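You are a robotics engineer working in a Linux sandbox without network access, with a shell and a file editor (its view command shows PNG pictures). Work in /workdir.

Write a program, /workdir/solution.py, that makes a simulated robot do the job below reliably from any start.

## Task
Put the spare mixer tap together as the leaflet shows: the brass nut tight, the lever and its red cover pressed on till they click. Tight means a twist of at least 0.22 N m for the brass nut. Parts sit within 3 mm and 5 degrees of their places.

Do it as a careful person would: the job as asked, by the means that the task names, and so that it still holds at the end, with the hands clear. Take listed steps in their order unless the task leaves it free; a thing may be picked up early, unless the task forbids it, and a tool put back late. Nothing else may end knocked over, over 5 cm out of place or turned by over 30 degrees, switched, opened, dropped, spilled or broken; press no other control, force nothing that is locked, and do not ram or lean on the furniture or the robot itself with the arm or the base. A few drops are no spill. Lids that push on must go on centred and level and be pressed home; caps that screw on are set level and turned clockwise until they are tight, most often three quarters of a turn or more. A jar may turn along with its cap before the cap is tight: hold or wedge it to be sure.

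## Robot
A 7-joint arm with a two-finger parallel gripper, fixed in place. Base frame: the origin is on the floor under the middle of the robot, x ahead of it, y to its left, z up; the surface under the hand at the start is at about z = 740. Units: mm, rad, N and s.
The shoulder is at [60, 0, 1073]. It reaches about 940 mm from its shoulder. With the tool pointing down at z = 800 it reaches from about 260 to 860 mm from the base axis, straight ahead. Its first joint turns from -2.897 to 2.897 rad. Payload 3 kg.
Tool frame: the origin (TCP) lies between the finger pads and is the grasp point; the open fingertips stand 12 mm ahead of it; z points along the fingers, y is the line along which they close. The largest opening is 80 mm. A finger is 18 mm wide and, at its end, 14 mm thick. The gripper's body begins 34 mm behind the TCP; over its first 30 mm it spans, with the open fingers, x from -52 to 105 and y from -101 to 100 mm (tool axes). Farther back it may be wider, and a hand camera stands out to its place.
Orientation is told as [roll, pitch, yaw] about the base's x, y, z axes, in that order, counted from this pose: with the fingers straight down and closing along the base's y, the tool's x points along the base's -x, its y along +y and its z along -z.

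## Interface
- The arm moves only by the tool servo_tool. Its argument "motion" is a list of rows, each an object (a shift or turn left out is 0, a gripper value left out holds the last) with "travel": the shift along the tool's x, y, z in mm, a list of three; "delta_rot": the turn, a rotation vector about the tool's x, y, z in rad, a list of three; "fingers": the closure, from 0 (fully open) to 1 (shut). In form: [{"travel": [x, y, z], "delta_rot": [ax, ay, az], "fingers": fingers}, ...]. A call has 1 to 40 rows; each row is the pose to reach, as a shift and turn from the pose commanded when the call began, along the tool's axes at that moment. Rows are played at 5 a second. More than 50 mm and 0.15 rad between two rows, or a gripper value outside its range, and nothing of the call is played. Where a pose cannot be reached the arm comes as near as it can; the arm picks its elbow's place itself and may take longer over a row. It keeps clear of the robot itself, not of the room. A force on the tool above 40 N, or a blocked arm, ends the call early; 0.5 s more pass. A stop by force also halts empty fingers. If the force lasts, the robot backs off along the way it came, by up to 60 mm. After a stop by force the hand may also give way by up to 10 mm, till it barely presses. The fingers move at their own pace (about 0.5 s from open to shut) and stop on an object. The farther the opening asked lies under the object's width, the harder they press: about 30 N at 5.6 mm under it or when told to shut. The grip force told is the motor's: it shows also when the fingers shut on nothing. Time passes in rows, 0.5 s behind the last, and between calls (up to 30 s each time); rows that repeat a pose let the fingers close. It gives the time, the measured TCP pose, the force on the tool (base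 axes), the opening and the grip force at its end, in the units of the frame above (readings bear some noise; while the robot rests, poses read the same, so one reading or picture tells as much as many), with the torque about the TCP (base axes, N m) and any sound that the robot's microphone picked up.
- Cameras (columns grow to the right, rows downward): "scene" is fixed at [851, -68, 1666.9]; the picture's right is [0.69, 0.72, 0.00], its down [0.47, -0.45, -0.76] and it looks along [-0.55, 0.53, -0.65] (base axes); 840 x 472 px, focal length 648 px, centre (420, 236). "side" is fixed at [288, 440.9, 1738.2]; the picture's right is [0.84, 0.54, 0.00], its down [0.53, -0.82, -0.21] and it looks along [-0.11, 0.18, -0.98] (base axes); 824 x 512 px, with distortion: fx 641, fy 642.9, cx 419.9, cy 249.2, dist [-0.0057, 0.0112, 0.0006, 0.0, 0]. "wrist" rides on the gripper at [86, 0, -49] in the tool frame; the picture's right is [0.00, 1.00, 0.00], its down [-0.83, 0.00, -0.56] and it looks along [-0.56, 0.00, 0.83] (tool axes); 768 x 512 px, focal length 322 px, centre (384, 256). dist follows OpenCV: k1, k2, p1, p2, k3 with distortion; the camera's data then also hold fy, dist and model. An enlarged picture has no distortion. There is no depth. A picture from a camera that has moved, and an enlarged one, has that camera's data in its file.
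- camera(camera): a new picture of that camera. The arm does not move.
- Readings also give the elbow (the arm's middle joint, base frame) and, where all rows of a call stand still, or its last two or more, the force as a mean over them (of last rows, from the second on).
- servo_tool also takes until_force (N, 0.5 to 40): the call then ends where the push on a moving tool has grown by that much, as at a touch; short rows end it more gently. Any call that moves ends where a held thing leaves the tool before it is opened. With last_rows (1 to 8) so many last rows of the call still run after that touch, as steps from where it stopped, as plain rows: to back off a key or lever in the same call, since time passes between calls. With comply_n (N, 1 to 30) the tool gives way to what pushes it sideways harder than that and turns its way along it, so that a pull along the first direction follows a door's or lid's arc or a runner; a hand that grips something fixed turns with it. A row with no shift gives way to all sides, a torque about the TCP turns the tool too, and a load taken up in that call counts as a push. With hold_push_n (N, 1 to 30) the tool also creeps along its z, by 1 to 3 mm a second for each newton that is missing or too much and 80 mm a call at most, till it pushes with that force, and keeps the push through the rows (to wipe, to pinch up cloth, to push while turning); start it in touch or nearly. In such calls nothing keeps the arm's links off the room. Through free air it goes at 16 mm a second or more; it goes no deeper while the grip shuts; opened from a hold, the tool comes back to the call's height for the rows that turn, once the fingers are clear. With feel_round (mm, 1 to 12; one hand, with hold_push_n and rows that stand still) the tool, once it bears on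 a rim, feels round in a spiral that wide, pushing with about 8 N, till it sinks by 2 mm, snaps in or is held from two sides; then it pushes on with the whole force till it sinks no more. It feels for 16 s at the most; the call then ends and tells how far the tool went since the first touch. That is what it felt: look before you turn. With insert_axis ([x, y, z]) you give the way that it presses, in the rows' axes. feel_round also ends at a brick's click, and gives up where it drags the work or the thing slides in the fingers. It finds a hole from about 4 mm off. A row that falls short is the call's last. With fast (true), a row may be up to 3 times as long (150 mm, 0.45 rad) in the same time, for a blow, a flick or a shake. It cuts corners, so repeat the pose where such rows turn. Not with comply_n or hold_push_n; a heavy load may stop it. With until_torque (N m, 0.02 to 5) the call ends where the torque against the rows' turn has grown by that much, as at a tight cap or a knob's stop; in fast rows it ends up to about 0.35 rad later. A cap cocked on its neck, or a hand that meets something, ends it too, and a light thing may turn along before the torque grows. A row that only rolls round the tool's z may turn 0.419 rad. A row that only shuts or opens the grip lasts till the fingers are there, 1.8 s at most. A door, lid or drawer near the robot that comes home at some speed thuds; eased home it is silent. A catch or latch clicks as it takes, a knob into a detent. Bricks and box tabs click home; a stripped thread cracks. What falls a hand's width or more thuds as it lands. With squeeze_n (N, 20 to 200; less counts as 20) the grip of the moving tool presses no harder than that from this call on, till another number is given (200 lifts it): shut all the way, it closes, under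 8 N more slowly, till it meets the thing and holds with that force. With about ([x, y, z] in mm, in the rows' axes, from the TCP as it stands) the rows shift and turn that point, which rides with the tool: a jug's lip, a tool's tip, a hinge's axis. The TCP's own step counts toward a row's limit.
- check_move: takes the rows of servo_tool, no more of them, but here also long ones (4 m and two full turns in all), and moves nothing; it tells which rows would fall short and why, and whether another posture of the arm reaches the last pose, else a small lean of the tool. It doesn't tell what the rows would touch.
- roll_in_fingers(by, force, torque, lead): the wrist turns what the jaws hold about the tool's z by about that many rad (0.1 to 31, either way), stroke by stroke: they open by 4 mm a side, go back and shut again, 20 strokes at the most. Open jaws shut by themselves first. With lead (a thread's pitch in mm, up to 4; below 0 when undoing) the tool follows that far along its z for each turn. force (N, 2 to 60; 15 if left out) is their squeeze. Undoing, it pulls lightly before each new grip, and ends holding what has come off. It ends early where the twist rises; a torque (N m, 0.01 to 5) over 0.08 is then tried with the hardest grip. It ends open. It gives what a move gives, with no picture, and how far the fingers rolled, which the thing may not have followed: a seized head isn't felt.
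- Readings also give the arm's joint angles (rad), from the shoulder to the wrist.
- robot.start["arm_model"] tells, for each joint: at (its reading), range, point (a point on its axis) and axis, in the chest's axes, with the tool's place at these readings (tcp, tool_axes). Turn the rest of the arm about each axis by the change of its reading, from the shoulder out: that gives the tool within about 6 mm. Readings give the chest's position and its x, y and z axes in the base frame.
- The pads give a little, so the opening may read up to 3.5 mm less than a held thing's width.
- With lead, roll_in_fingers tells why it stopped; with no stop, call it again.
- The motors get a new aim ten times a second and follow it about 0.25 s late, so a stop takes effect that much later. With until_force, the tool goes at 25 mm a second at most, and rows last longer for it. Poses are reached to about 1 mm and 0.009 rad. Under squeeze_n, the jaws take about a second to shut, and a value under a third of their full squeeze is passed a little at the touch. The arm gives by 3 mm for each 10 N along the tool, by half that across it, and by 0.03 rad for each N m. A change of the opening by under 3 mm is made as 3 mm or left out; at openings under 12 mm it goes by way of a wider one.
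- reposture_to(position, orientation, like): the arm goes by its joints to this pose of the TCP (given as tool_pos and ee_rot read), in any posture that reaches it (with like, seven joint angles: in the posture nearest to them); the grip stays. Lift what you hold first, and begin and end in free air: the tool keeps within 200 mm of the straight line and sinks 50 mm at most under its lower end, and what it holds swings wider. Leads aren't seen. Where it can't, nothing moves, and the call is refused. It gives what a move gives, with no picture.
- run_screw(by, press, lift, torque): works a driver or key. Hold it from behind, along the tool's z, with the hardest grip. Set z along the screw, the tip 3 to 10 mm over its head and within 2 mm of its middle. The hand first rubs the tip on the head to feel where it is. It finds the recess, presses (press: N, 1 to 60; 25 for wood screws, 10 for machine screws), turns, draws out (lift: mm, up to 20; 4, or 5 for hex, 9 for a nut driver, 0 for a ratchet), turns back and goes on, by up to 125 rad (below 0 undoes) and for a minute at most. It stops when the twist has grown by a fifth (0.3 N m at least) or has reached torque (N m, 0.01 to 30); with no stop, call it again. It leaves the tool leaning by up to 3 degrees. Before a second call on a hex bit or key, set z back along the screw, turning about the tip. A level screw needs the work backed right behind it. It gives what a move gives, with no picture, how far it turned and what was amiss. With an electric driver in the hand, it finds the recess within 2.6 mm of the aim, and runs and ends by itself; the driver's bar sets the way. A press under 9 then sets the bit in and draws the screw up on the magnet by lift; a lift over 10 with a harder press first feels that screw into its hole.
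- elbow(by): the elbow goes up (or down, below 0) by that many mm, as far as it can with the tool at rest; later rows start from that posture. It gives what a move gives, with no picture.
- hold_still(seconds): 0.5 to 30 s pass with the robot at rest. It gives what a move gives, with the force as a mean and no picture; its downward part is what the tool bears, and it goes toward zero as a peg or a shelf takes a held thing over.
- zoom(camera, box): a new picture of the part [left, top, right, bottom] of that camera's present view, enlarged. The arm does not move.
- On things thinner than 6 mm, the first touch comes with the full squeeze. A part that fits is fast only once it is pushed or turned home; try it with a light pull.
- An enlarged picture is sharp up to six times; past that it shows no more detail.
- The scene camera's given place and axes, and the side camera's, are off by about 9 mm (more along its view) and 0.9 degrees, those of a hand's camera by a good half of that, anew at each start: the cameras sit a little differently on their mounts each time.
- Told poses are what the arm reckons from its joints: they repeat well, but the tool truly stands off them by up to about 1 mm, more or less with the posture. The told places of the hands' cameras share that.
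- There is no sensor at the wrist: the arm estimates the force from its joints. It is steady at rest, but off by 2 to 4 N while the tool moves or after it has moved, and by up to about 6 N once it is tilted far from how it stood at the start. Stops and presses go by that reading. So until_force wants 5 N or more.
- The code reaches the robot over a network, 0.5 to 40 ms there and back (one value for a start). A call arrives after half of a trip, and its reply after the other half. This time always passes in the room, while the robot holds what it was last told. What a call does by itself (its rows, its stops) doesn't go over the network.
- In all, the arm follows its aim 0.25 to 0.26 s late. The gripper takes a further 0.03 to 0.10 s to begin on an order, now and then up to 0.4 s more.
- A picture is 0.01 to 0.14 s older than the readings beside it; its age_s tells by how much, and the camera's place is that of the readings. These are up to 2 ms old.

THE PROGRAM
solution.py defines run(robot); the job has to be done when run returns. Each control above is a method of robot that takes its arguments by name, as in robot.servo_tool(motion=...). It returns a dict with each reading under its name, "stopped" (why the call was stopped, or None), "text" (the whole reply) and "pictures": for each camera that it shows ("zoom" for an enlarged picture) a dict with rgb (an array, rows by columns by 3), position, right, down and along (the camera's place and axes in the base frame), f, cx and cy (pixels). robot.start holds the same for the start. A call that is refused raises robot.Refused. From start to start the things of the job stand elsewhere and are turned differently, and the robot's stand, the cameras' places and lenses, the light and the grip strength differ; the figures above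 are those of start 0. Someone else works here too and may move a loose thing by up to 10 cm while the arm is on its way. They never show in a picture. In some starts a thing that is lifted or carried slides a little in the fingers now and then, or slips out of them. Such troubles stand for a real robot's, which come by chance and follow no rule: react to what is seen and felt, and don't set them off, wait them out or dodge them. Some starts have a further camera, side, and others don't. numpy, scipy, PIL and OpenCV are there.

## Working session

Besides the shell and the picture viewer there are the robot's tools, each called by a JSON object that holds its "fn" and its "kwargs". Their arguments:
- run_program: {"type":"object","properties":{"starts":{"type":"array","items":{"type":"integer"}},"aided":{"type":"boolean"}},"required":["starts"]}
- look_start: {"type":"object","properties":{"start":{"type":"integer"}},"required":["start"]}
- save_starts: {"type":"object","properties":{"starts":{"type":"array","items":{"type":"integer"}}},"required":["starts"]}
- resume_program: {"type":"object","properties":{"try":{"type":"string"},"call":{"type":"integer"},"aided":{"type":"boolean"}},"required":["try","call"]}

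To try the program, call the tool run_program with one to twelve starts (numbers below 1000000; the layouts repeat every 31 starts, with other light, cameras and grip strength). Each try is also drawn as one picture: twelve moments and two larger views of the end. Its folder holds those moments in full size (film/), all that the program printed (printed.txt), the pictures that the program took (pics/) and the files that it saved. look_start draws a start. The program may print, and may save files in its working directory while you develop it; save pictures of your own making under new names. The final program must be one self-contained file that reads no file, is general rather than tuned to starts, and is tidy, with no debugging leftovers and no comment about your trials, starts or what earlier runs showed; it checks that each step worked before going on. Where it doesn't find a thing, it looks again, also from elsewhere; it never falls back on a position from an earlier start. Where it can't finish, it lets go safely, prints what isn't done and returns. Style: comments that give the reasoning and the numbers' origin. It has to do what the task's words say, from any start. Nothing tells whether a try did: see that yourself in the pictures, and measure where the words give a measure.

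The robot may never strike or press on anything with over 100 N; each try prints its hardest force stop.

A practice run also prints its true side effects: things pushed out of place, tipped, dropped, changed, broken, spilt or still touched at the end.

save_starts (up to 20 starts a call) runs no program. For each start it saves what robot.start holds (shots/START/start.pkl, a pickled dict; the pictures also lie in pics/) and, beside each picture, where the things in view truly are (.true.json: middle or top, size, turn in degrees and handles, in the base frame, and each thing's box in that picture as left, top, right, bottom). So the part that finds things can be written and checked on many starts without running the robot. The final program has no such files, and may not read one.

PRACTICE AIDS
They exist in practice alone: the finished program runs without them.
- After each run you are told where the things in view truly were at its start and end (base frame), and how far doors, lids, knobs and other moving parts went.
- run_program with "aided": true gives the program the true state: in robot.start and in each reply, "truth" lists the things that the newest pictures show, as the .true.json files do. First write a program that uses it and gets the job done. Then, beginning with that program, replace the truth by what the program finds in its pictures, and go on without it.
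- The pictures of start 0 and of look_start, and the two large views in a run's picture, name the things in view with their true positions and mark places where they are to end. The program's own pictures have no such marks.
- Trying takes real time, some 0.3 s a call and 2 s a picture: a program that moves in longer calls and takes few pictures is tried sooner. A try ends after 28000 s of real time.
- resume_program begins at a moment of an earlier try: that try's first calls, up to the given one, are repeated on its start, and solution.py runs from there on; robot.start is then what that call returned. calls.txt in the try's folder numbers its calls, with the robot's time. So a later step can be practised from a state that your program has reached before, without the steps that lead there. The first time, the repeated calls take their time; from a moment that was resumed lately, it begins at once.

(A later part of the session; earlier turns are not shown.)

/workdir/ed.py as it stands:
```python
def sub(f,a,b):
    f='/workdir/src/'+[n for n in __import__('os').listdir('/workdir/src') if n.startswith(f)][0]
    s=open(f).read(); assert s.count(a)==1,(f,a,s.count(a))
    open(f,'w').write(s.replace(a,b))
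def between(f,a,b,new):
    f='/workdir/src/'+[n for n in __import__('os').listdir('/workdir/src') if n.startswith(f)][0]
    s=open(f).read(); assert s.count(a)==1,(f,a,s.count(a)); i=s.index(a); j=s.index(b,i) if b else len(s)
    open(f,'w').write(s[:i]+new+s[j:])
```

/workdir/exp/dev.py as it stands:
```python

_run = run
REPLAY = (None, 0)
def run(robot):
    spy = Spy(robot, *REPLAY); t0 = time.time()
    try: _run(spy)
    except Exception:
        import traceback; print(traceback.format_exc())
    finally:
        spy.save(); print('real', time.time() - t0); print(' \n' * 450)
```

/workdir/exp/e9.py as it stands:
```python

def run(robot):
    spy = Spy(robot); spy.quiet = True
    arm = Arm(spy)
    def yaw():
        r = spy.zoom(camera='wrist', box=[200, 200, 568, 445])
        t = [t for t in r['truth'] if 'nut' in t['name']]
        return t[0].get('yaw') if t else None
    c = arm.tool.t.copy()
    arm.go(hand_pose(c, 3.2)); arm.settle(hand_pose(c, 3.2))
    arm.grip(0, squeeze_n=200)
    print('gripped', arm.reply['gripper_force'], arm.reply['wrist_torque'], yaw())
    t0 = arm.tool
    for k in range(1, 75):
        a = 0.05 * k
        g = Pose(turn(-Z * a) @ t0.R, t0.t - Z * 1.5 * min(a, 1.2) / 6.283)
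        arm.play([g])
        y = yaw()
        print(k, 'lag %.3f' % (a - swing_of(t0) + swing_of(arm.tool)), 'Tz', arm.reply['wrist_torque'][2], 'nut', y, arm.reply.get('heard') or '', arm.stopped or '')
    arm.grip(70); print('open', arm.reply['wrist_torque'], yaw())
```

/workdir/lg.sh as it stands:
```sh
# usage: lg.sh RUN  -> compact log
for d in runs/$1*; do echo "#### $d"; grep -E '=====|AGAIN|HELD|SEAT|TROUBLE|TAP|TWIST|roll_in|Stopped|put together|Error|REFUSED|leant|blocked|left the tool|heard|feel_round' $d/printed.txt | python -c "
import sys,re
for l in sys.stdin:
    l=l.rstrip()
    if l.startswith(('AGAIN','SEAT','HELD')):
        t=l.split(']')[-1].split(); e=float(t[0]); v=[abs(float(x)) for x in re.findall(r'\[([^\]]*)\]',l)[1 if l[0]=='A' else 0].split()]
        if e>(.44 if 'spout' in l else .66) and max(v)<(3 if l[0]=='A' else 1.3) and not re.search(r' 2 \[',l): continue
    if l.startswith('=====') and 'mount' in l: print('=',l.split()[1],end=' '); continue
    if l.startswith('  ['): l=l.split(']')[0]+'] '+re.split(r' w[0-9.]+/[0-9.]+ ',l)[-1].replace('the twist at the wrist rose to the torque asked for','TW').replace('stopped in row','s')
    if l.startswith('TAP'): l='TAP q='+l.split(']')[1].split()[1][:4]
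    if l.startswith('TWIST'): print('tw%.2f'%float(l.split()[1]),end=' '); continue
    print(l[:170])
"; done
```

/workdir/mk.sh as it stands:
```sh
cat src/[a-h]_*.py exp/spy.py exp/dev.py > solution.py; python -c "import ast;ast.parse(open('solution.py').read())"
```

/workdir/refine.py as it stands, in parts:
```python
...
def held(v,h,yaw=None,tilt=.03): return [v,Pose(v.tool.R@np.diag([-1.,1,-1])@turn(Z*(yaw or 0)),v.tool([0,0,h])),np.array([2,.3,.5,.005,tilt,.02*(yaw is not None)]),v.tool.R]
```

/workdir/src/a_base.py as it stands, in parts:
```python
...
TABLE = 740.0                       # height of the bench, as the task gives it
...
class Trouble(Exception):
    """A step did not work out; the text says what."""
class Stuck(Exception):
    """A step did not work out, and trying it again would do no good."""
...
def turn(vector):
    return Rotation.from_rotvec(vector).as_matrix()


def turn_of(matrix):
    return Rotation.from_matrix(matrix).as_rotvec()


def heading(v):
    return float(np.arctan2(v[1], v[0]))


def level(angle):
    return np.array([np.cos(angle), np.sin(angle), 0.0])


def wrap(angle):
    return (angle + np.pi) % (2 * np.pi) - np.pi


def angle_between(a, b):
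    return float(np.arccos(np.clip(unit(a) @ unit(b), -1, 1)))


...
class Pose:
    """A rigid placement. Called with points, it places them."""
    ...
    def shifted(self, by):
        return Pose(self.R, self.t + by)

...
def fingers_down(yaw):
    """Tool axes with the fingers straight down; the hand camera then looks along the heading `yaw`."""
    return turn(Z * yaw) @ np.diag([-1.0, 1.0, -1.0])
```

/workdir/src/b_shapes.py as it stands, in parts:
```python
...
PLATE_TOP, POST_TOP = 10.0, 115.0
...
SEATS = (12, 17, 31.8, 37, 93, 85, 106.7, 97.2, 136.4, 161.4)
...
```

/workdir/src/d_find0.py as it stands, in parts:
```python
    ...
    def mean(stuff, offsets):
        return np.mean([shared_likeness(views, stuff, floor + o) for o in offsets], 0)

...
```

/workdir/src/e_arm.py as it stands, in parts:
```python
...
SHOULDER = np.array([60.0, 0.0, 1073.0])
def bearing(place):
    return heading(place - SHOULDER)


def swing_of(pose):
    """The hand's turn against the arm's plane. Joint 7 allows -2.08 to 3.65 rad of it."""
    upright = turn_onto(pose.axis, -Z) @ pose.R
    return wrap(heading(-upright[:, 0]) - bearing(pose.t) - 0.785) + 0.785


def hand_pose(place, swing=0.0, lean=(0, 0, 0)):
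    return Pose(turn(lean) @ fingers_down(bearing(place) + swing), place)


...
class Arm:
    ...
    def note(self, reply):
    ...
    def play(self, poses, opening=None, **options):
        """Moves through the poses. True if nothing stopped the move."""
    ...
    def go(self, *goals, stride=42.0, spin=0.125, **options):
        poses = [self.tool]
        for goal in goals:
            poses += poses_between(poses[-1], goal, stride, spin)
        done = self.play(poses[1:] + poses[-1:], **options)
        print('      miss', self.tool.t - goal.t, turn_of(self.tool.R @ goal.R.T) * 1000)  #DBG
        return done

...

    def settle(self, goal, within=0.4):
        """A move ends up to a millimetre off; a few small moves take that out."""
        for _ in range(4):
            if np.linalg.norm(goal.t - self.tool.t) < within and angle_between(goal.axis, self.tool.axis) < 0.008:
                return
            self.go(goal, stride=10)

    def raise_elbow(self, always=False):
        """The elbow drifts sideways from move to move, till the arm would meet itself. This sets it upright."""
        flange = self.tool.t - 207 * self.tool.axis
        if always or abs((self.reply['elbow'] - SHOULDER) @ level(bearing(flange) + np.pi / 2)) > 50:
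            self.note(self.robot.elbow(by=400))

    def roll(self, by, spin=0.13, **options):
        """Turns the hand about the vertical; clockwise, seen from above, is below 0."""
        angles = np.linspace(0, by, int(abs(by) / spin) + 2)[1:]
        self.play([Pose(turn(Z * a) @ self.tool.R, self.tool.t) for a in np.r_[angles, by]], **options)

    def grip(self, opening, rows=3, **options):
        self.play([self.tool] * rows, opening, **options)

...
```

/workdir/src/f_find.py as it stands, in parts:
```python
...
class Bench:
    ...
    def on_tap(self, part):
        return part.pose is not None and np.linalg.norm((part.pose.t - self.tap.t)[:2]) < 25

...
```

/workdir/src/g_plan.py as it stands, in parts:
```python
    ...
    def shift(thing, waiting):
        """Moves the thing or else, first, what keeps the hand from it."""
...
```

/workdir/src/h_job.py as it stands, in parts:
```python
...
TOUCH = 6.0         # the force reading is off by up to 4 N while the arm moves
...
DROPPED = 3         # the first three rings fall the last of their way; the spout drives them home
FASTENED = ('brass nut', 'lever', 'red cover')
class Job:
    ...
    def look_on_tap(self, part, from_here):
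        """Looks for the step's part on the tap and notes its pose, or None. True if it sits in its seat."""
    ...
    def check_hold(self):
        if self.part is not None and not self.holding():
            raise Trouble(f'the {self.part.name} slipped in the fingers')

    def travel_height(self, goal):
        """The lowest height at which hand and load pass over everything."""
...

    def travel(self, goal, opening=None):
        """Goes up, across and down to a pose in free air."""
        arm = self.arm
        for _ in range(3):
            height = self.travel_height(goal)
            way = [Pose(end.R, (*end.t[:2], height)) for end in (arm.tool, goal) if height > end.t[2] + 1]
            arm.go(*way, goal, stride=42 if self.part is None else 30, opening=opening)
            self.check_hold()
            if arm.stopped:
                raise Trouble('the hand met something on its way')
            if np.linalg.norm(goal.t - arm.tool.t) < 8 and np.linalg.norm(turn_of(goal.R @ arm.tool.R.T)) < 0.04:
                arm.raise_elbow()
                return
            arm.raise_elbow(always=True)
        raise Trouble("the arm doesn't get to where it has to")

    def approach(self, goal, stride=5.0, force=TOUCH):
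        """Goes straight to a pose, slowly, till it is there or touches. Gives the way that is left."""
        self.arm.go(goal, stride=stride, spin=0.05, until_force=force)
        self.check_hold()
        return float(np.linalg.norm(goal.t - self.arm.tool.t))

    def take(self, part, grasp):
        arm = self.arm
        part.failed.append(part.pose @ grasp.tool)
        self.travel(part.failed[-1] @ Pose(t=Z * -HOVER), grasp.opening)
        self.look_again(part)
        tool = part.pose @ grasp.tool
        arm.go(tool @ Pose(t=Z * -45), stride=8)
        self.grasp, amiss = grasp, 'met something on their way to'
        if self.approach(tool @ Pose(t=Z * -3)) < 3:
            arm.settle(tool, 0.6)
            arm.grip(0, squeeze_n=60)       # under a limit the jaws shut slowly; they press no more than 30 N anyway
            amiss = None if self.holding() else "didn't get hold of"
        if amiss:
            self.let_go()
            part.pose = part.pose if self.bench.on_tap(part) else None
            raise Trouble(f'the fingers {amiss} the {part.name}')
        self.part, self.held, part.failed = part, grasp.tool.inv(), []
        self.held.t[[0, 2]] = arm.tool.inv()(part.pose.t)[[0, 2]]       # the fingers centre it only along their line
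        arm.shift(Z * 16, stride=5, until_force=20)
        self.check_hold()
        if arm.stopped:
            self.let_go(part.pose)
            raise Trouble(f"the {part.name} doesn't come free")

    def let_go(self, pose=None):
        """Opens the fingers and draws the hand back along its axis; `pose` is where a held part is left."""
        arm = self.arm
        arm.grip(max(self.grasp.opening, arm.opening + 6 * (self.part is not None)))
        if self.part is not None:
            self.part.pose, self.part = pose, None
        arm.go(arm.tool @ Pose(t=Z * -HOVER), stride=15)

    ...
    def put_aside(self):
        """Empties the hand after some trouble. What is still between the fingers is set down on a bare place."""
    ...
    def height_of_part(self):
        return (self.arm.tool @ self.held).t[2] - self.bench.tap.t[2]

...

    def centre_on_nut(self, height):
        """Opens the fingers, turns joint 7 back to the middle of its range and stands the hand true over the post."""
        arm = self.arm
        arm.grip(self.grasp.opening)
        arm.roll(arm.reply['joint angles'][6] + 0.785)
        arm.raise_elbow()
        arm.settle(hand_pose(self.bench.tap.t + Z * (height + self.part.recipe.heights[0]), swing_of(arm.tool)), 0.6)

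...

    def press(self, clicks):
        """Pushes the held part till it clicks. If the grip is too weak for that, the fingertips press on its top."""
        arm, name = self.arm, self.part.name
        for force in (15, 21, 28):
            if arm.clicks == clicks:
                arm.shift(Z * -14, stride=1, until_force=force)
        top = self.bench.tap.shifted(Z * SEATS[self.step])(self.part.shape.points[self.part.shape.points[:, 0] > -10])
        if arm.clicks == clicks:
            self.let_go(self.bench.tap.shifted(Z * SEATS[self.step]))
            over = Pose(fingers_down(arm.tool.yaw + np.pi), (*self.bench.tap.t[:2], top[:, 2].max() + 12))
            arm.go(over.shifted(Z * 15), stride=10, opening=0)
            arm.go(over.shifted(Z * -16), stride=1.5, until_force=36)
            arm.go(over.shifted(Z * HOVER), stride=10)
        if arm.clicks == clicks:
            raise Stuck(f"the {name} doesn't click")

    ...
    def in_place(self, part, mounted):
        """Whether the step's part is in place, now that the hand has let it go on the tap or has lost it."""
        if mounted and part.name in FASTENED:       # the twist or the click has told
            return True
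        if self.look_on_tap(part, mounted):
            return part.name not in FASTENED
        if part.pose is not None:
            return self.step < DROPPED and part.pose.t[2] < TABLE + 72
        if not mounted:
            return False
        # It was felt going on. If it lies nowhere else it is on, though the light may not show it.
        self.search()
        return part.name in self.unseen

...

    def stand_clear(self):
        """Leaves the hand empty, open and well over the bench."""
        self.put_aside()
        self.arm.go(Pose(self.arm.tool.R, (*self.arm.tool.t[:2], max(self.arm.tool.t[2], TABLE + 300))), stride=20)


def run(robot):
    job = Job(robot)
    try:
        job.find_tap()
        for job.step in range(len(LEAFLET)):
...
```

```bash
cd /workdir; cat src/f_find.py
```

```text
# ----------------------------------------------------------------------------------------- finding things

VERBOSE = False  #DBG
def some(items, count):
    return items[np.linspace(0, len(items) - 1, count).astype(int)]


def disc(width):
    return cv2.getStructuringElement(cv2.MORPH_ELLIPSE, (int(width) | 1,) * 2)


def apart(shape, one, other):
    """How far two poses of a shape lie apart, in mm. A turn about its own axis counts only if it shows."""
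    points = np.array([shape.middle, (0, 0, 0)])
    return float(np.linalg.norm(one(points) - other(points), axis=1).max())


def marks(shape, rest, count=48):
    """Points where the shape at rest shows its colour (weight over 0), and points just beside it."""
    points, rise = rest(shape.points), shape.normals @ rest.R[2]
    on_top = (rise > 0.7) & ~shape.hides(shape.points, rest.inv()(Z * 5000))
    own = np.flatnonzero(np.where(shape.stuff == 'chrome', on_top, rise > -0.5))    # chrome sides mirror the bench
    beside = (points[own][:, None] + ring(8) * 11).reshape(-1, 3)
    clear = some(np.flatnonzero(cKDTree(points[:, :2]).query(beside[:, :2])[0] > 6), count)
    stuffs = shape.stuff[np.r_[some(own, count), own[clear // 8]]]
    # In a slanted view a tall thing's sides cover some of the points beside it, so these count for less.
    against = 1.0 if 'chrome' in stuffs else min(1.0, 25 / np.ptp(points[:, 2]))
    return np.vstack([points[some(own, count)], beside[clear]]), stuffs, np.repeat([1, -against], count) / count


class Chart:
    """The views laid over a grid round the tap, layer by layer. A thing's colour gathers where it truly is."""
    STEP = 3.0
    CORNER, CELLS = np.array([-720.0, -450.0, 0.0]), (480, 290, 42)     # in the tap's axes

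    def __init__(self, views, tap):
        self.views, self.frame = views, Pose(tap.R, (*tap.t[:2], TABLE)) @ Pose(t=self.CORNER)
        self.floor = self.frame(np.moveaxis(np.indices(self.CELLS[:2] + (1,)), 0, -1)[:, :, 0] * self.STEP)
        self.unexplained = [v.open_pixels().copy() for v in views]
        self.stacks = {}

    def to_pixel(self, view, layer):
        """The homography from one layer of the grid to a view."""
        grid = view.camera.inv() @ self.frame
        lens = np.array([[view.focal, 0, view.centre[0]], [0, view.focal, view.centre[1]], [0, 0, 1]])
        return lens @ np.c_[grid.R[:, 1], grid.R[:, 0], grid.t / self.STEP + grid.R[:, 2] * layer]

    def laid(self, images, layer):
        """The sum of one image for each view, as they fall on a layer."""
        return sum(cv2.warpPerspective(image, self.to_pixel(view, layer), self.CELLS[1::-1],
                                       flags=cv2.INTER_LINEAR | cv2.WARP_INVERSE_MAP)
                   for view, image in zip(self.views, images))

    def layers(self, stuff, layers):
        """For each cell, the likeness to a material as a mean over the views that show the cell."""
        images = [np.dstack([v.likeness_map(stuff) * u, u]) for v, u in zip(self.views, self.unexplained)]
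        sums = (self.laid(images, layer) for layer in layers)
        return np.dstack([s[..., 0] / np.maximum(s[..., 1], 1.4) for s in sums])       # one view alone counts less

    def stack(self, stuff):
        if stuff not in self.stacks:
            self.stacks[stuff] = self.layers(stuff, range(self.CELLS[2]))
        return self.stacks[stuff]

    def explain(self, shape, pose):
        """Takes a known thing's pixels out, so that they aren't taken for another thing."""
        stuffs = {'chrome' if s == 'white' else s for s in shape.stuff} - {'dark'}
        for view, unexplained in zip(self.views, self.unexplained):
            outline = np.zeros_like(unexplained)
            radius = int(4 * view.focal / np.linalg.norm(pose.t - view.camera.t)) + 1
            for pixel in np.clip(view.project(pose(shape.points)), -99, 9999).astype(int):
                cv2.circle(outline, pixel.tolist(), radius, 1, -1)
            unexplained[(outline > 0) & (sum(view.likeness_map(s) for s in stuffs) > 0.2)] = 0
        self.stacks = {}

    def blank(self, cells):
        """Takes out the pixels that fall on these cells of the floor."""
        for view, unexplained in zip(self.views, self.unexplained):
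            mask = cv2.warpPerspective(cells.astype(np.uint8), self.to_pixel(view, 0), unexplained.shape[::-1])
            unexplained[mask > 0] = 0

    def candidates(self, shape, rests, yaws, count):
        """The poses at which the shape's colours fit best. `rests` holds (pose at rest, mask of allowed cells)."""
        strides = np.array([self.CELLS[1] * self.CELLS[2], self.CELLS[2], 1])
        found = []
        for rest, allowed in rests:
            points, stuffs, weights = marks(shape, rest)
            lead = np.argmin(np.linalg.norm(points - np.median(points[weights > 0], 0), axis=1) + 99 * (weights < 0))
            layer = round(points[lead, 2] / self.STEP)
            seeds = np.argwhere((self.stack(stuffs[lead])[:, :, layer] > 0.3) & allowed)
            for yaw in yaws if len(seeds) else []:
                steps = np.rint((points - points[lead]) @ turn(Z * yaw).T / self.STEP).astype(int) @ strides
                cells = (seeds @ strides[:2] + layer)[:, None] + steps
                score = sum(self.stack(s).take(cells[:, stuffs == s], mode='clip') @ weights[stuffs == s]
                            for s in set(stuffs))
                for _ in range(count):
                    best = np.argmax(score)
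                    spot = standing(np.r_[seeds[best] * self.STEP, 0], yaw) @ Pose(t=-points[lead] * [1, 1, 0])
                    found.append((score[best], self.frame @ spot @ rest))
                    score[np.linalg.norm(seeds - seeds[best], axis=1) * self.STEP < 15] = -1
        kept = []
        for score, pose in sorted(found, key=lambda f: -f[0]):
            if len(kept) < count and score > 0.2 and all(apart(shape, pose, k) > 14 for _, k in kept):
                kept.append((score, pose))
        return kept

    def best(self, shape, rests, yaws, spread, others=(), least=0.45):
        """The candidate whose edges and colours both fit best, as (quality, pose); None if none fits.

        Things that are there match 0.53 to 0.9 of their edges, chance matches up to 0.43.
        """
        found = []
        for score, pose in self.candidates(shape, rests, yaws, 8):
            if found and max(f[0] for f in found) > 0.7 + score / 2:
                break
            views = [v for v in self.views if v.shows(pose(some(shape.points, 60))).mean() > 0.5]
            views = sorted(views, key=lambda v: np.linalg.norm(v.camera.t - pose.t))[:4]
            if views:
                pose, edges = fit(views, shape, pose, spread, turn(Z * pose.yaw), 3 + 1.2 * spread[0], others)
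                if VERBOSE: print('   cand', round(score, 2), pose.t, round(pose.tilt, 2), round(edges, 2), colour_match(views, shape, pose, others), len(views))  #DBG
                if edges > least and (colour_match(views, shape, pose, others) or 0) > 0.5:
                    found.append((edges + score / 2, pose))
        return max(found, key=lambda f: f[0], default=None)


class Part:
    """One part of the kit. `pose` is None while its place isn't known."""

    def __init__(self, name):
        self.name, self.shape, self.recipe = name, SHAPES[name], RECIPES[name]
        self.pose, self.fitted = None, False
        self.failed = []        # tool poses from which the fingers didn't get it
        self.round = name not in ('spout', 'lever')
        self.upright = turn(Y * -0.26 * (name == 'spout'))      # the spout tips from its hub on to its nozzle

    def settled(self, pose):
        """Where it ends up when it is let go in a pose that is nearly upright."""
        R = turn_onto(pose.R @ self.upright.T @ Z, Z) @ pose.R
        return Pose(R, (*pose.t[:2], TABLE - (self.shape.points @ R[2]).min()))

    def rests(self, upset):
        """The ways it may rest, as (axes, height of what it rests on): as set out or, if `upset`, after a fall."""
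        if self.name == 'spout' and not upset:
            # It tips more or less where one end is on the board. On its side, the nozzle lies 0.1 rad lower.
            ways = [(turn(Y * -pitch), 0) for pitch in (0.19, 0.26)]
            ways += [(turn(Y * -pitch), BOARD_TOP) for pitch in (0, 0.26, 0.35)]
            return ways + [(turn(Y * -0.1) @ turn(X * roll), 0) for roll in (np.pi / 2, -np.pi / 2)]
        if self.name == 'spout':
            return [(turn(Y * -pitch) @ turn(X * roll), height) for roll in (1.57, -1.57, 0.5, -0.5, 3.14)
                    for pitch, height in ((-0.1, 0), (0.15, BOARD_TOP), (0.3, RAIL_TOP))]
        if self.shape.size[2] < 6:
            tilts = [turn(0.3 * way) for way in ring(8)] if upset else [np.eye(3)]
            return [(R, height) for R in tilts for height in ((0,) if upset else (0, BOARD_TOP, RAIL_TOP))]
        rolls = (np.pi, np.pi / 2, -np.pi / 2)[:2 if self.round else 3] if upset else (0,)
        return [(turn(X * roll), height) for roll in rolls for height in (0, BOARD_TOP)]


class Bench:
    """What stands where."""
    # Things that are hard to mistake come first; each one found is no longer mistaken for a later one.
    SEARCH_ORDER = ('slip ring', 'base seal', 'dome cover', 'cartridge', 'spout', 'lever', 'plinth ring')

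    def __init__(self, tap):
        self.tap = tap
        self.parts = [Part(name) for name in LEAFLET]
        self.fixed, self.leaflets, self.clutter = [(BODY, tap)], np.zeros((0, 3)), np.zeros((0, 3))

    def missing(self):
        return [p.name for p in self.parts if p.pose is None]

    def note_fitted(self, part, step):
        if part.pose is not None and not self.on_tap(part):       # a search has swapped the two slip rings
            part = next(p for p in self.parts if p.name == part.name and p.pose is None)
        part.fitted, part.pose = True, self.tap.shifted(Z * SEATS[step])

    def on_tap(self, part):
        return part.pose is not None and np.linalg.norm((part.pose.t - self.tap.t)[:2]) < 25

    def things(self, without=()):
        return self.fixed + [(p.shape, p.pose) for p in self.parts if p.pose is not None and p not in without]

    def survey(self, views):
        """Finds all that isn't on the tap yet, afresh."""
        chart = Chart(views, self.tap)
        loose = [p for p in self.parts if not self.on_tap(p)]
        for part in loose:
            part.pose = None
        self.fixed = [(BODY, self.tap)]
        wood = chart.layers('bench', [0]) + chart.layers('dark', [0])
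        on_bench = (cv2.blur(wood, (41, 41)) > 0.4) & (np.linalg.norm(chart.floor[..., :2], axis=-1) < 960)
        free = on_bench & ~self.find_leaflets(chart)
        for shape, pose in self.things():
            chart.explain(shape, pose)
        for shape, yaws, spread in ((BOARD, np.arange(-0.8, 0.8, 0.05), [5, 5, 0, 0, 0, 0.05]),
                                    (POT, [0], [8, 8, 0, 0, 0, 0])):
            found = chart.best(shape, [(Pose(), free)], yaws, spread, least=0.3)    # nothing else has their looks
            if found:
                self.fixed.append((shape, found[1]))
        self.fixed += [(KNOB, pose) for score, pose in chart.candidates(KNOB, [(Pose(), free)], [0], 3) if score > 0.62]
        support = Relief(np.vstack([pose(shape.points) for shape, pose in self.fixed])).under(chart.floor, 16) - TABLE
        order = sorted(loose, key=lambda p: (self.SEARCH_ORDER + (p.name,)).index(p.name))
        for upset, part in itertools.product((False, True), order):
            if part.pose is None:
                self.find_part(chart, part, upset, free, support)
        # Whatever else isn't bare bench, or wasn't seen, counts as 30 high: the tallest of the other kit's flat parts.
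        strange = cv2.morphologyEx((chart.layers('bench', [0]) < 0.25).astype(np.uint8), cv2.MORPH_OPEN, np.ones((4, 4)))
        cells = chart.floor[strange > 0]
        known = cKDTree(np.vstack([pose(shape.points)[:, :2] for shape, pose in self.things()]))
        self.clutter = cells[np.isinf(known.query(cells[:, :2], distance_upper_bound=35)[0])] + Z * 30

    def find_leaflets(self, chart):
        """Notes the leaflets as obstacles; gives the cells that they cover. They are 265 high and lean 0.44 rad."""
        grey = chart.layers('chrome', [0])[..., 0] > 0.4
        seen = chart.laid(chart.unexplained, 0) > 0.5
        # Behind a leaflet's foot there is no bare bench, and the foot is longer than the lever.
        shown, bare = (np.cumsum(c[:, ::-1], 1)[:, ::-1] for c in (seen, chart.layers('bench', [0])[..., 0] > 0.5))
        paper = (grey & (bare < 0.2 * shown)) | ~seen
        paper = cv2.morphologyEx(paper.astype(np.uint8), cv2.MORPH_OPEN, np.ones((47, 3)))
        paper = cv2.morphologyEx(cv2.dilate(paper, np.ones((1, 7))) * grey, cv2.MORPH_OPEN, np.ones((13, 3)))
        paper = np.maximum.accumulate((paper > 0) & (self.tap.inv()(chart.floor)[..., 1] > 0), 1)
        chart.blank(cv2.dilate(paper.astype(np.uint8), disc(5)))
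        # Seen from aside, a leaflet's top covers bench beyond its ends. There the border of the paper runs steeply.
        first = np.where(paper.any(1), paper.argmax(1), -1)
        even = maximum_filter(first, 7) + maximum_filter(-first, 7) <= 2
        columns = np.flatnonzero(maximum_filter(even & (first >= 0), 7))
        feet = chart.floor[columns, first[columns]]
        feet = feet[self.tap.inv()(feet)[:, 1] < 310]
        upward = Z + np.tan(0.44) * self.tap.R[:, 1]
        self.leaflets = (feet[:, None] + np.outer(np.arange(0, 270, 4.0), upward)).reshape(-1, 3)
        return paper

    def find_part(self, chart, part, upset, free, support):
        rests = []
        for R, height in part.rests(upset):
            hub = part.shape.points[part.shape.points[:, 0] > -30]
            rest = Pose(R, Z * (height - (hub @ R[2]).min()))
            rests.append((rest, free & (support > height - 3) if part.name != 'spout' else free))
        turnable = not part.round or (upset and part.shape.size[2] > 6)
        yaws = np.arange(72) * np.pi / 36 if turnable else [0]
        if part.name == 'spout' or upset:
            spread = [5, 5, 4, 0.15, 0.12, 0.08]
        else:
            spread = [3, 3, 1.5, 0.01, 0.01, 0.06 * turnable]
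        found = chart.best(part.shape, rests, yaws, spread, self.things()[:1])
        print('FOUND', part.name, upset, found and (round(found[0], 2), found[1].t, round(found[1].tilt, 2)))  #DBG
        if found:
            part.pose = found[1]
            chart.explain(part.shape, part.pose)
            self.rest(part)

    def rest(self, part):
        """Sets an upright part exactly on what is under it: pictures tell the height worse than the bench does."""
        if part.pose.tilt < 0.06 and not self.on_tap(part):
            foot = part.pose(part.shape.points[part.shape.points[:, 2] < 0.5])
            under = Relief(np.vstack([pose(shape.points) for shape, pose in self.fixed])).under(foot, 4)
            drop = part.pose.t[2] - np.percentile(under, 85)
            if abs(drop) < 9:
                part.pose = standing(part.pose.t - Z * drop, part.pose.yaw)

    def relief(self, without=(), more=()):
        """The obstacles, without some parts and with some more (shape, pose)."""
        clutter = self.clutter
        for part in without:
            if part.pose is not None:
                clutter = clutter[cKDTree(part.pose(part.shape.points)).query(clutter, distance_upper_bound=45)[0] > 45]
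        points = np.vstack([pose(shape.points) for shape, pose in self.things(without) + list(more)])
        return Relief(np.vstack([points, self.leaflets, clutter]))


class Relief:
    """The height of all that stands on the bench. What clears it can also be lifted straight up."""
    CELL, HALF = 2.0, 620

    def __init__(self, points):
        heights = np.full((2 * self.HALF, 2 * self.HALF), TABLE, np.float32)
        np.maximum.at(heights, self.cells(points), points[:, 2])
        self.maps = {0: cv2.morphologyEx(heights, cv2.MORPH_CLOSE, np.ones((3, 3)))}       # fills in between points

    def cells(self, points):
        cells = np.clip(np.rint(points[..., :2] / self.CELL).astype(int) + self.HALF, 0, 2 * self.HALF - 1)
        return cells[..., 0], cells[..., 1]

    def under(self, points, margin):
        """The greatest height within a margin round each point."""
        if margin not in self.maps:
            self.maps[margin] = cv2.dilate(self.maps[0], disc(2 * margin / self.CELL))
        return self.maps[margin][self.cells(points)]

    def gap(self, points, margin):
        return (points[..., 2] - self.under(points, margin)).min(-1)

    def room(self, points):
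        """How far each point lies from the nearest thing, seen from above."""
        if 'room' not in self.maps:
            bare = (self.maps[0] < TABLE + 3).astype(np.uint8)
            self.maps['room'] = cv2.distanceTransform(bare, cv2.DIST_L2, 5) * self.CELL
        return self.maps['room'][self.cells(points)]
```

```bash
cd /workdir; cp -r src bak/src_c; cat > /tmp/e.py <<'EOF'
from ed import *
between('e','    def settle(self','    def raise_elbow', '''    def settle(self, goal, within=0.4, **options):
        """A move ends up to a millimetre off; a few small moves take that out."""
        for _ in range(4):
            if np.linalg.norm(goal.t - self.tool.t) < within and angle_between(goal.axis, self.tool.axis) < 0.008:
                return
            if not self.go(goal, stride=10, **options):
                return

''')
between('e','    def roll(self','    def grip(', '''    def reposture(self, goal):
        """Goes to a pose high over the bench by the joints, into a posture with the elbow upright."""
        angles = Rotation.from_matrix(goal.R @ fingers_down(0).T).as_euler('xyz')
        like = [bearing(goal.t), 0.0, 0.0, 2.2, 0.0, 1.0, -swing_of(goal)]
        self.note(self.robot.reposture_to(position=goal.t.tolist(), orientation=angles.tolist(), like=like))

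    def wind(self, steps):
        """Turns the hand clockwise in steps of 0.055 rad. Gives the torque against it after each, in N m."""
        start, torques = self.tool, []
        for step in range(1, steps + 1):
            self.play([Pose(turn(Z * -0.055 * step) @ start.R, start.t)])
            torques.append(self.reply['wrist_torque'][2])
        return torques

''')
between('h','    def travel(self, goal','    def approach', '''    def travel(self, goal, opening=None):
        """Goes up, across and down to a pose in free air."""
        arm = self.arm
        for attempt in range(3):
            height = self.travel_height(goal)
            way = [Pose(end.R, (*end.t[:2], height)) for end in (arm.tool, goal) if height > end.t[2] + 1]
            arm.go(*way, goal, stride=42 if self.part is None else 30, opening=opening)
            self.check_hold()
            if arm.stopped:
                raise Trouble('the hand met something on its way')
            if np.linalg.norm(goal.t - arm.tool.t) < 8 and np.linalg.norm(turn_of(goal.R @ arm.tool.R.T)) < 0.04:
                arm.raise_elbow()
                return
            if attempt == 0:
                arm.raise_elbow(always=True)
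            elif attempt == 1 and self.rise() > TABLE + 280:
                try:
                    arm.reposture(hand_pose(SHOULDER * X + level(bearing(goal.t)) * 480 + Z * (TABLE + 360)))
                except self.robot.Refused:
                    break
        raise Trouble("the arm doesn't get to where it has to")

    def rise(self):
        """Lifts the hand well over all that stands on the bench. Gives the height that it got to."""
        self.arm.shift(Z * max(0.0, TABLE + 340 - self.arm.tool.t[2]), stride=20)
        return self.arm.tool.t[2]

''')
sub('h','arm.settle(tool, 0.6)\n            arm.grip(0, squeeze_n=60)','arm.settle(tool, 0.6, until_force=TOUCH)\n            arm.grip(0, squeeze_n=60)')
between('h','    def centre_on_nut','    def press(', '''    def push_down(self, ring_pose):
        """Frees a ring that has cocked on the post: the fingers straddle the post and press the ring's high side."""
        post = self.bench.tap.t
        swing = wrap(2 * (heading(ring_pose.axis) + np.pi / 2 - bearing(post))) / 2
        above = hand_pose(post + Z * (POST_TOP + 20), swing)
        self.travel(above.shifted(Z * 15), 46)
        self.arm.settle(above, 0.6)
        self.approach(above.shifted(Z * -50), stride=3, force=10)       # till the hand's face is 4 over the post
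        self.arm.go(above.shifted(Z * 40), stride=10)

    def centre_on_nut(self, height):
        """Opens the fingers and stands the hand true over the post, with joint 7 in the middle of its range."""
        self.arm.grip(self.grasp.opening)
        centred = hand_pose(self.bench.tap.t + Z * (height + self.part.recipe.heights[0]), 0.785)
        self.arm.go(Pose(centred.R, self.arm.tool.t))
        self.arm.raise_elbow()
        self.arm.settle(centred, 0.6)

    def twist_nut(self):
        """One stroke with the hardest grip. Gives the twist that the nut held against it, in N m.

        Joint friction scatters the readings by 0.07 N m, so many are taken, the first with open fingers for a zero.
        The pads slip in jerks, and the nut keeps the twist of their peaks: hence the upper quartile.
        """
        arm = self.arm
        self.centre_on_nut(SEATS[self.step])
        zero = np.mean(arm.wind(8))
        arm.grip(0, squeeze_n=200)
        torques = arm.wind(20)
        twist = np.percentile(torques, 75) - zero
        arm.grip(self.grasp.opening)
        print('TWIST', twist, zero, torques)  #DBG
        return twist

    def tighten(self):
        """Screws the nut down its three turns of 1.5 pitch, and proves the twist with some room over 0.22 N m."""
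        arm, rolled, stiff = self.arm, 0.0, False
        if np.linalg.norm(self.held.t[:2]) > 1.2:
            self.centre_on_nut(self.height_of_part())
        while rolled < 30 and not stiff:
            if rolled:
                self.centre_on_nut(SEATS[self.step] + max(0, 18 - rolled) * 1.5 / (2 * np.pi))
            arm.note(self.robot.roll_in_fingers(by=max(4, 18 - rolled), force=20, torque=0.3, lead=1.5))
            rolled += max(1, arm.reply['fingers rolled'])
            stiff = 'twist' in str(arm.stopped)
            if stiff and rolled < 10:       # it sits askew on the thread
                arm.note(self.robot.roll_in_fingers(by=-rolled - 3, force=20, lead=-1.5))
                self.centre_on_nut(self.height_of_part())
                self.let_go(arm.tool @ self.held)
                raise Trouble('the brass nut jams on its thread')
        # A weak grip slips at little over 0.3 N m; then the roll's stop at that twist stands as the proof.
        if not any(self.twist_nut() > 0.28 for _ in range(4)) and not stiff:
            self.let_go(self.bench.tap.shifted(Z * SEATS[self.step]))
            raise Stuck("the brass nut doesn't get tight")

''')
between('h','''        if self.look_on_tap(part, mounted):''','''        if not mounted:
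            return False''','''        seated = self.look_on_tap(part, mounted)
        if not seated and self.step < DROPPED and self.bench.on_tap(part) and 72 < part.pose.t[2] - TABLE < POST_TOP:
            self.push_down(part.pose)
            seated = self.look_on_tap(part, True)
        if seated:
            return part.name not in FASTENED
        if part.pose is not None:       # a ring that hangs out of the fingers' reach is driven home by the spout
            return self.step < DROPPED and part.pose.t[2] < TABLE + 76
''')
between('h','    def stand_clear','def run(', '''    def stand_clear(self):
        """Leaves the hand empty, open and well over the bench."""
        try:
            self.put_aside()
            self.rise()
        except (Trouble, self.robot.Refused) as trouble:
            print(f"The hand isn't clear: {trouble}.")


''')
EOF
python /tmp/e.py && PYTHONPATH=. sh mk.sh; grep -n "arm.roll\|\.roll(" src/*.py
```

```text
src/b_shapes.py:23:        for a, b in zip(self.outline, np.roll(self.outline, -1, 0)):
src/b_shapes.py:60:            lines = np.sign(facing) != np.sign(np.roll(facing, 1))
src/b_shapes.py:65:                lines |= (np.sign(rise) != np.sign(np.roll(rise, 1))) & (facing > 0.25) & (abs(up[2]) < 0.6)
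src/b_shapes.py:100:        return Lines(self.frame(np.stack([corners, np.roll(corners, -1, 0)], 1))).edges(eye, up, step)
```

```bash
cd /workdir; cat > /tmp/e.py <<'EOF'
import sys; sys.path.insert(0,'/workdir')
from ed import *
sub('e','    def wind(self','''    def unwind(self):
        """Turns joint 7 back to the middle of its range."""
        by = self.reply['joint angles'][6] + 0.785
        angles = np.linspace(0, by, int(abs(by) / 0.13) + 2)[1:]
        self.play([Pose(turn(Z * angle) @ self.tool.R, self.tool.t) for angle in np.r_[angles, by]])

    def wind(self''')
between('h','    def centre_on_nut','    def twist_nut','''    def centre_on_nut(self, height):
        """Opens the fingers, turns them back and stands the hand true over the post."""
        arm = self.arm
        arm.grip(self.grasp.opening)
        arm.unwind()
        arm.raise_elbow()
        arm.settle(hand_pose(self.bench.tap.t + Z * (height + self.part.recipe.heights[0]), swing_of(arm.tool)), 0.6)

''')
EOF
python /tmp/e.py && sh mk.sh; sed -i "s/print('tw%.2f'%float(l.split()\[1\]),end=' ')/print('tw%.2f(z%.2f)'%(float(l.split()[1]),float(l.split()[2])),end=' ')/; s/heard|feel_round/heard|feel_round|reposture|limit at/" lg.sh
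```

```text
(no output)
```

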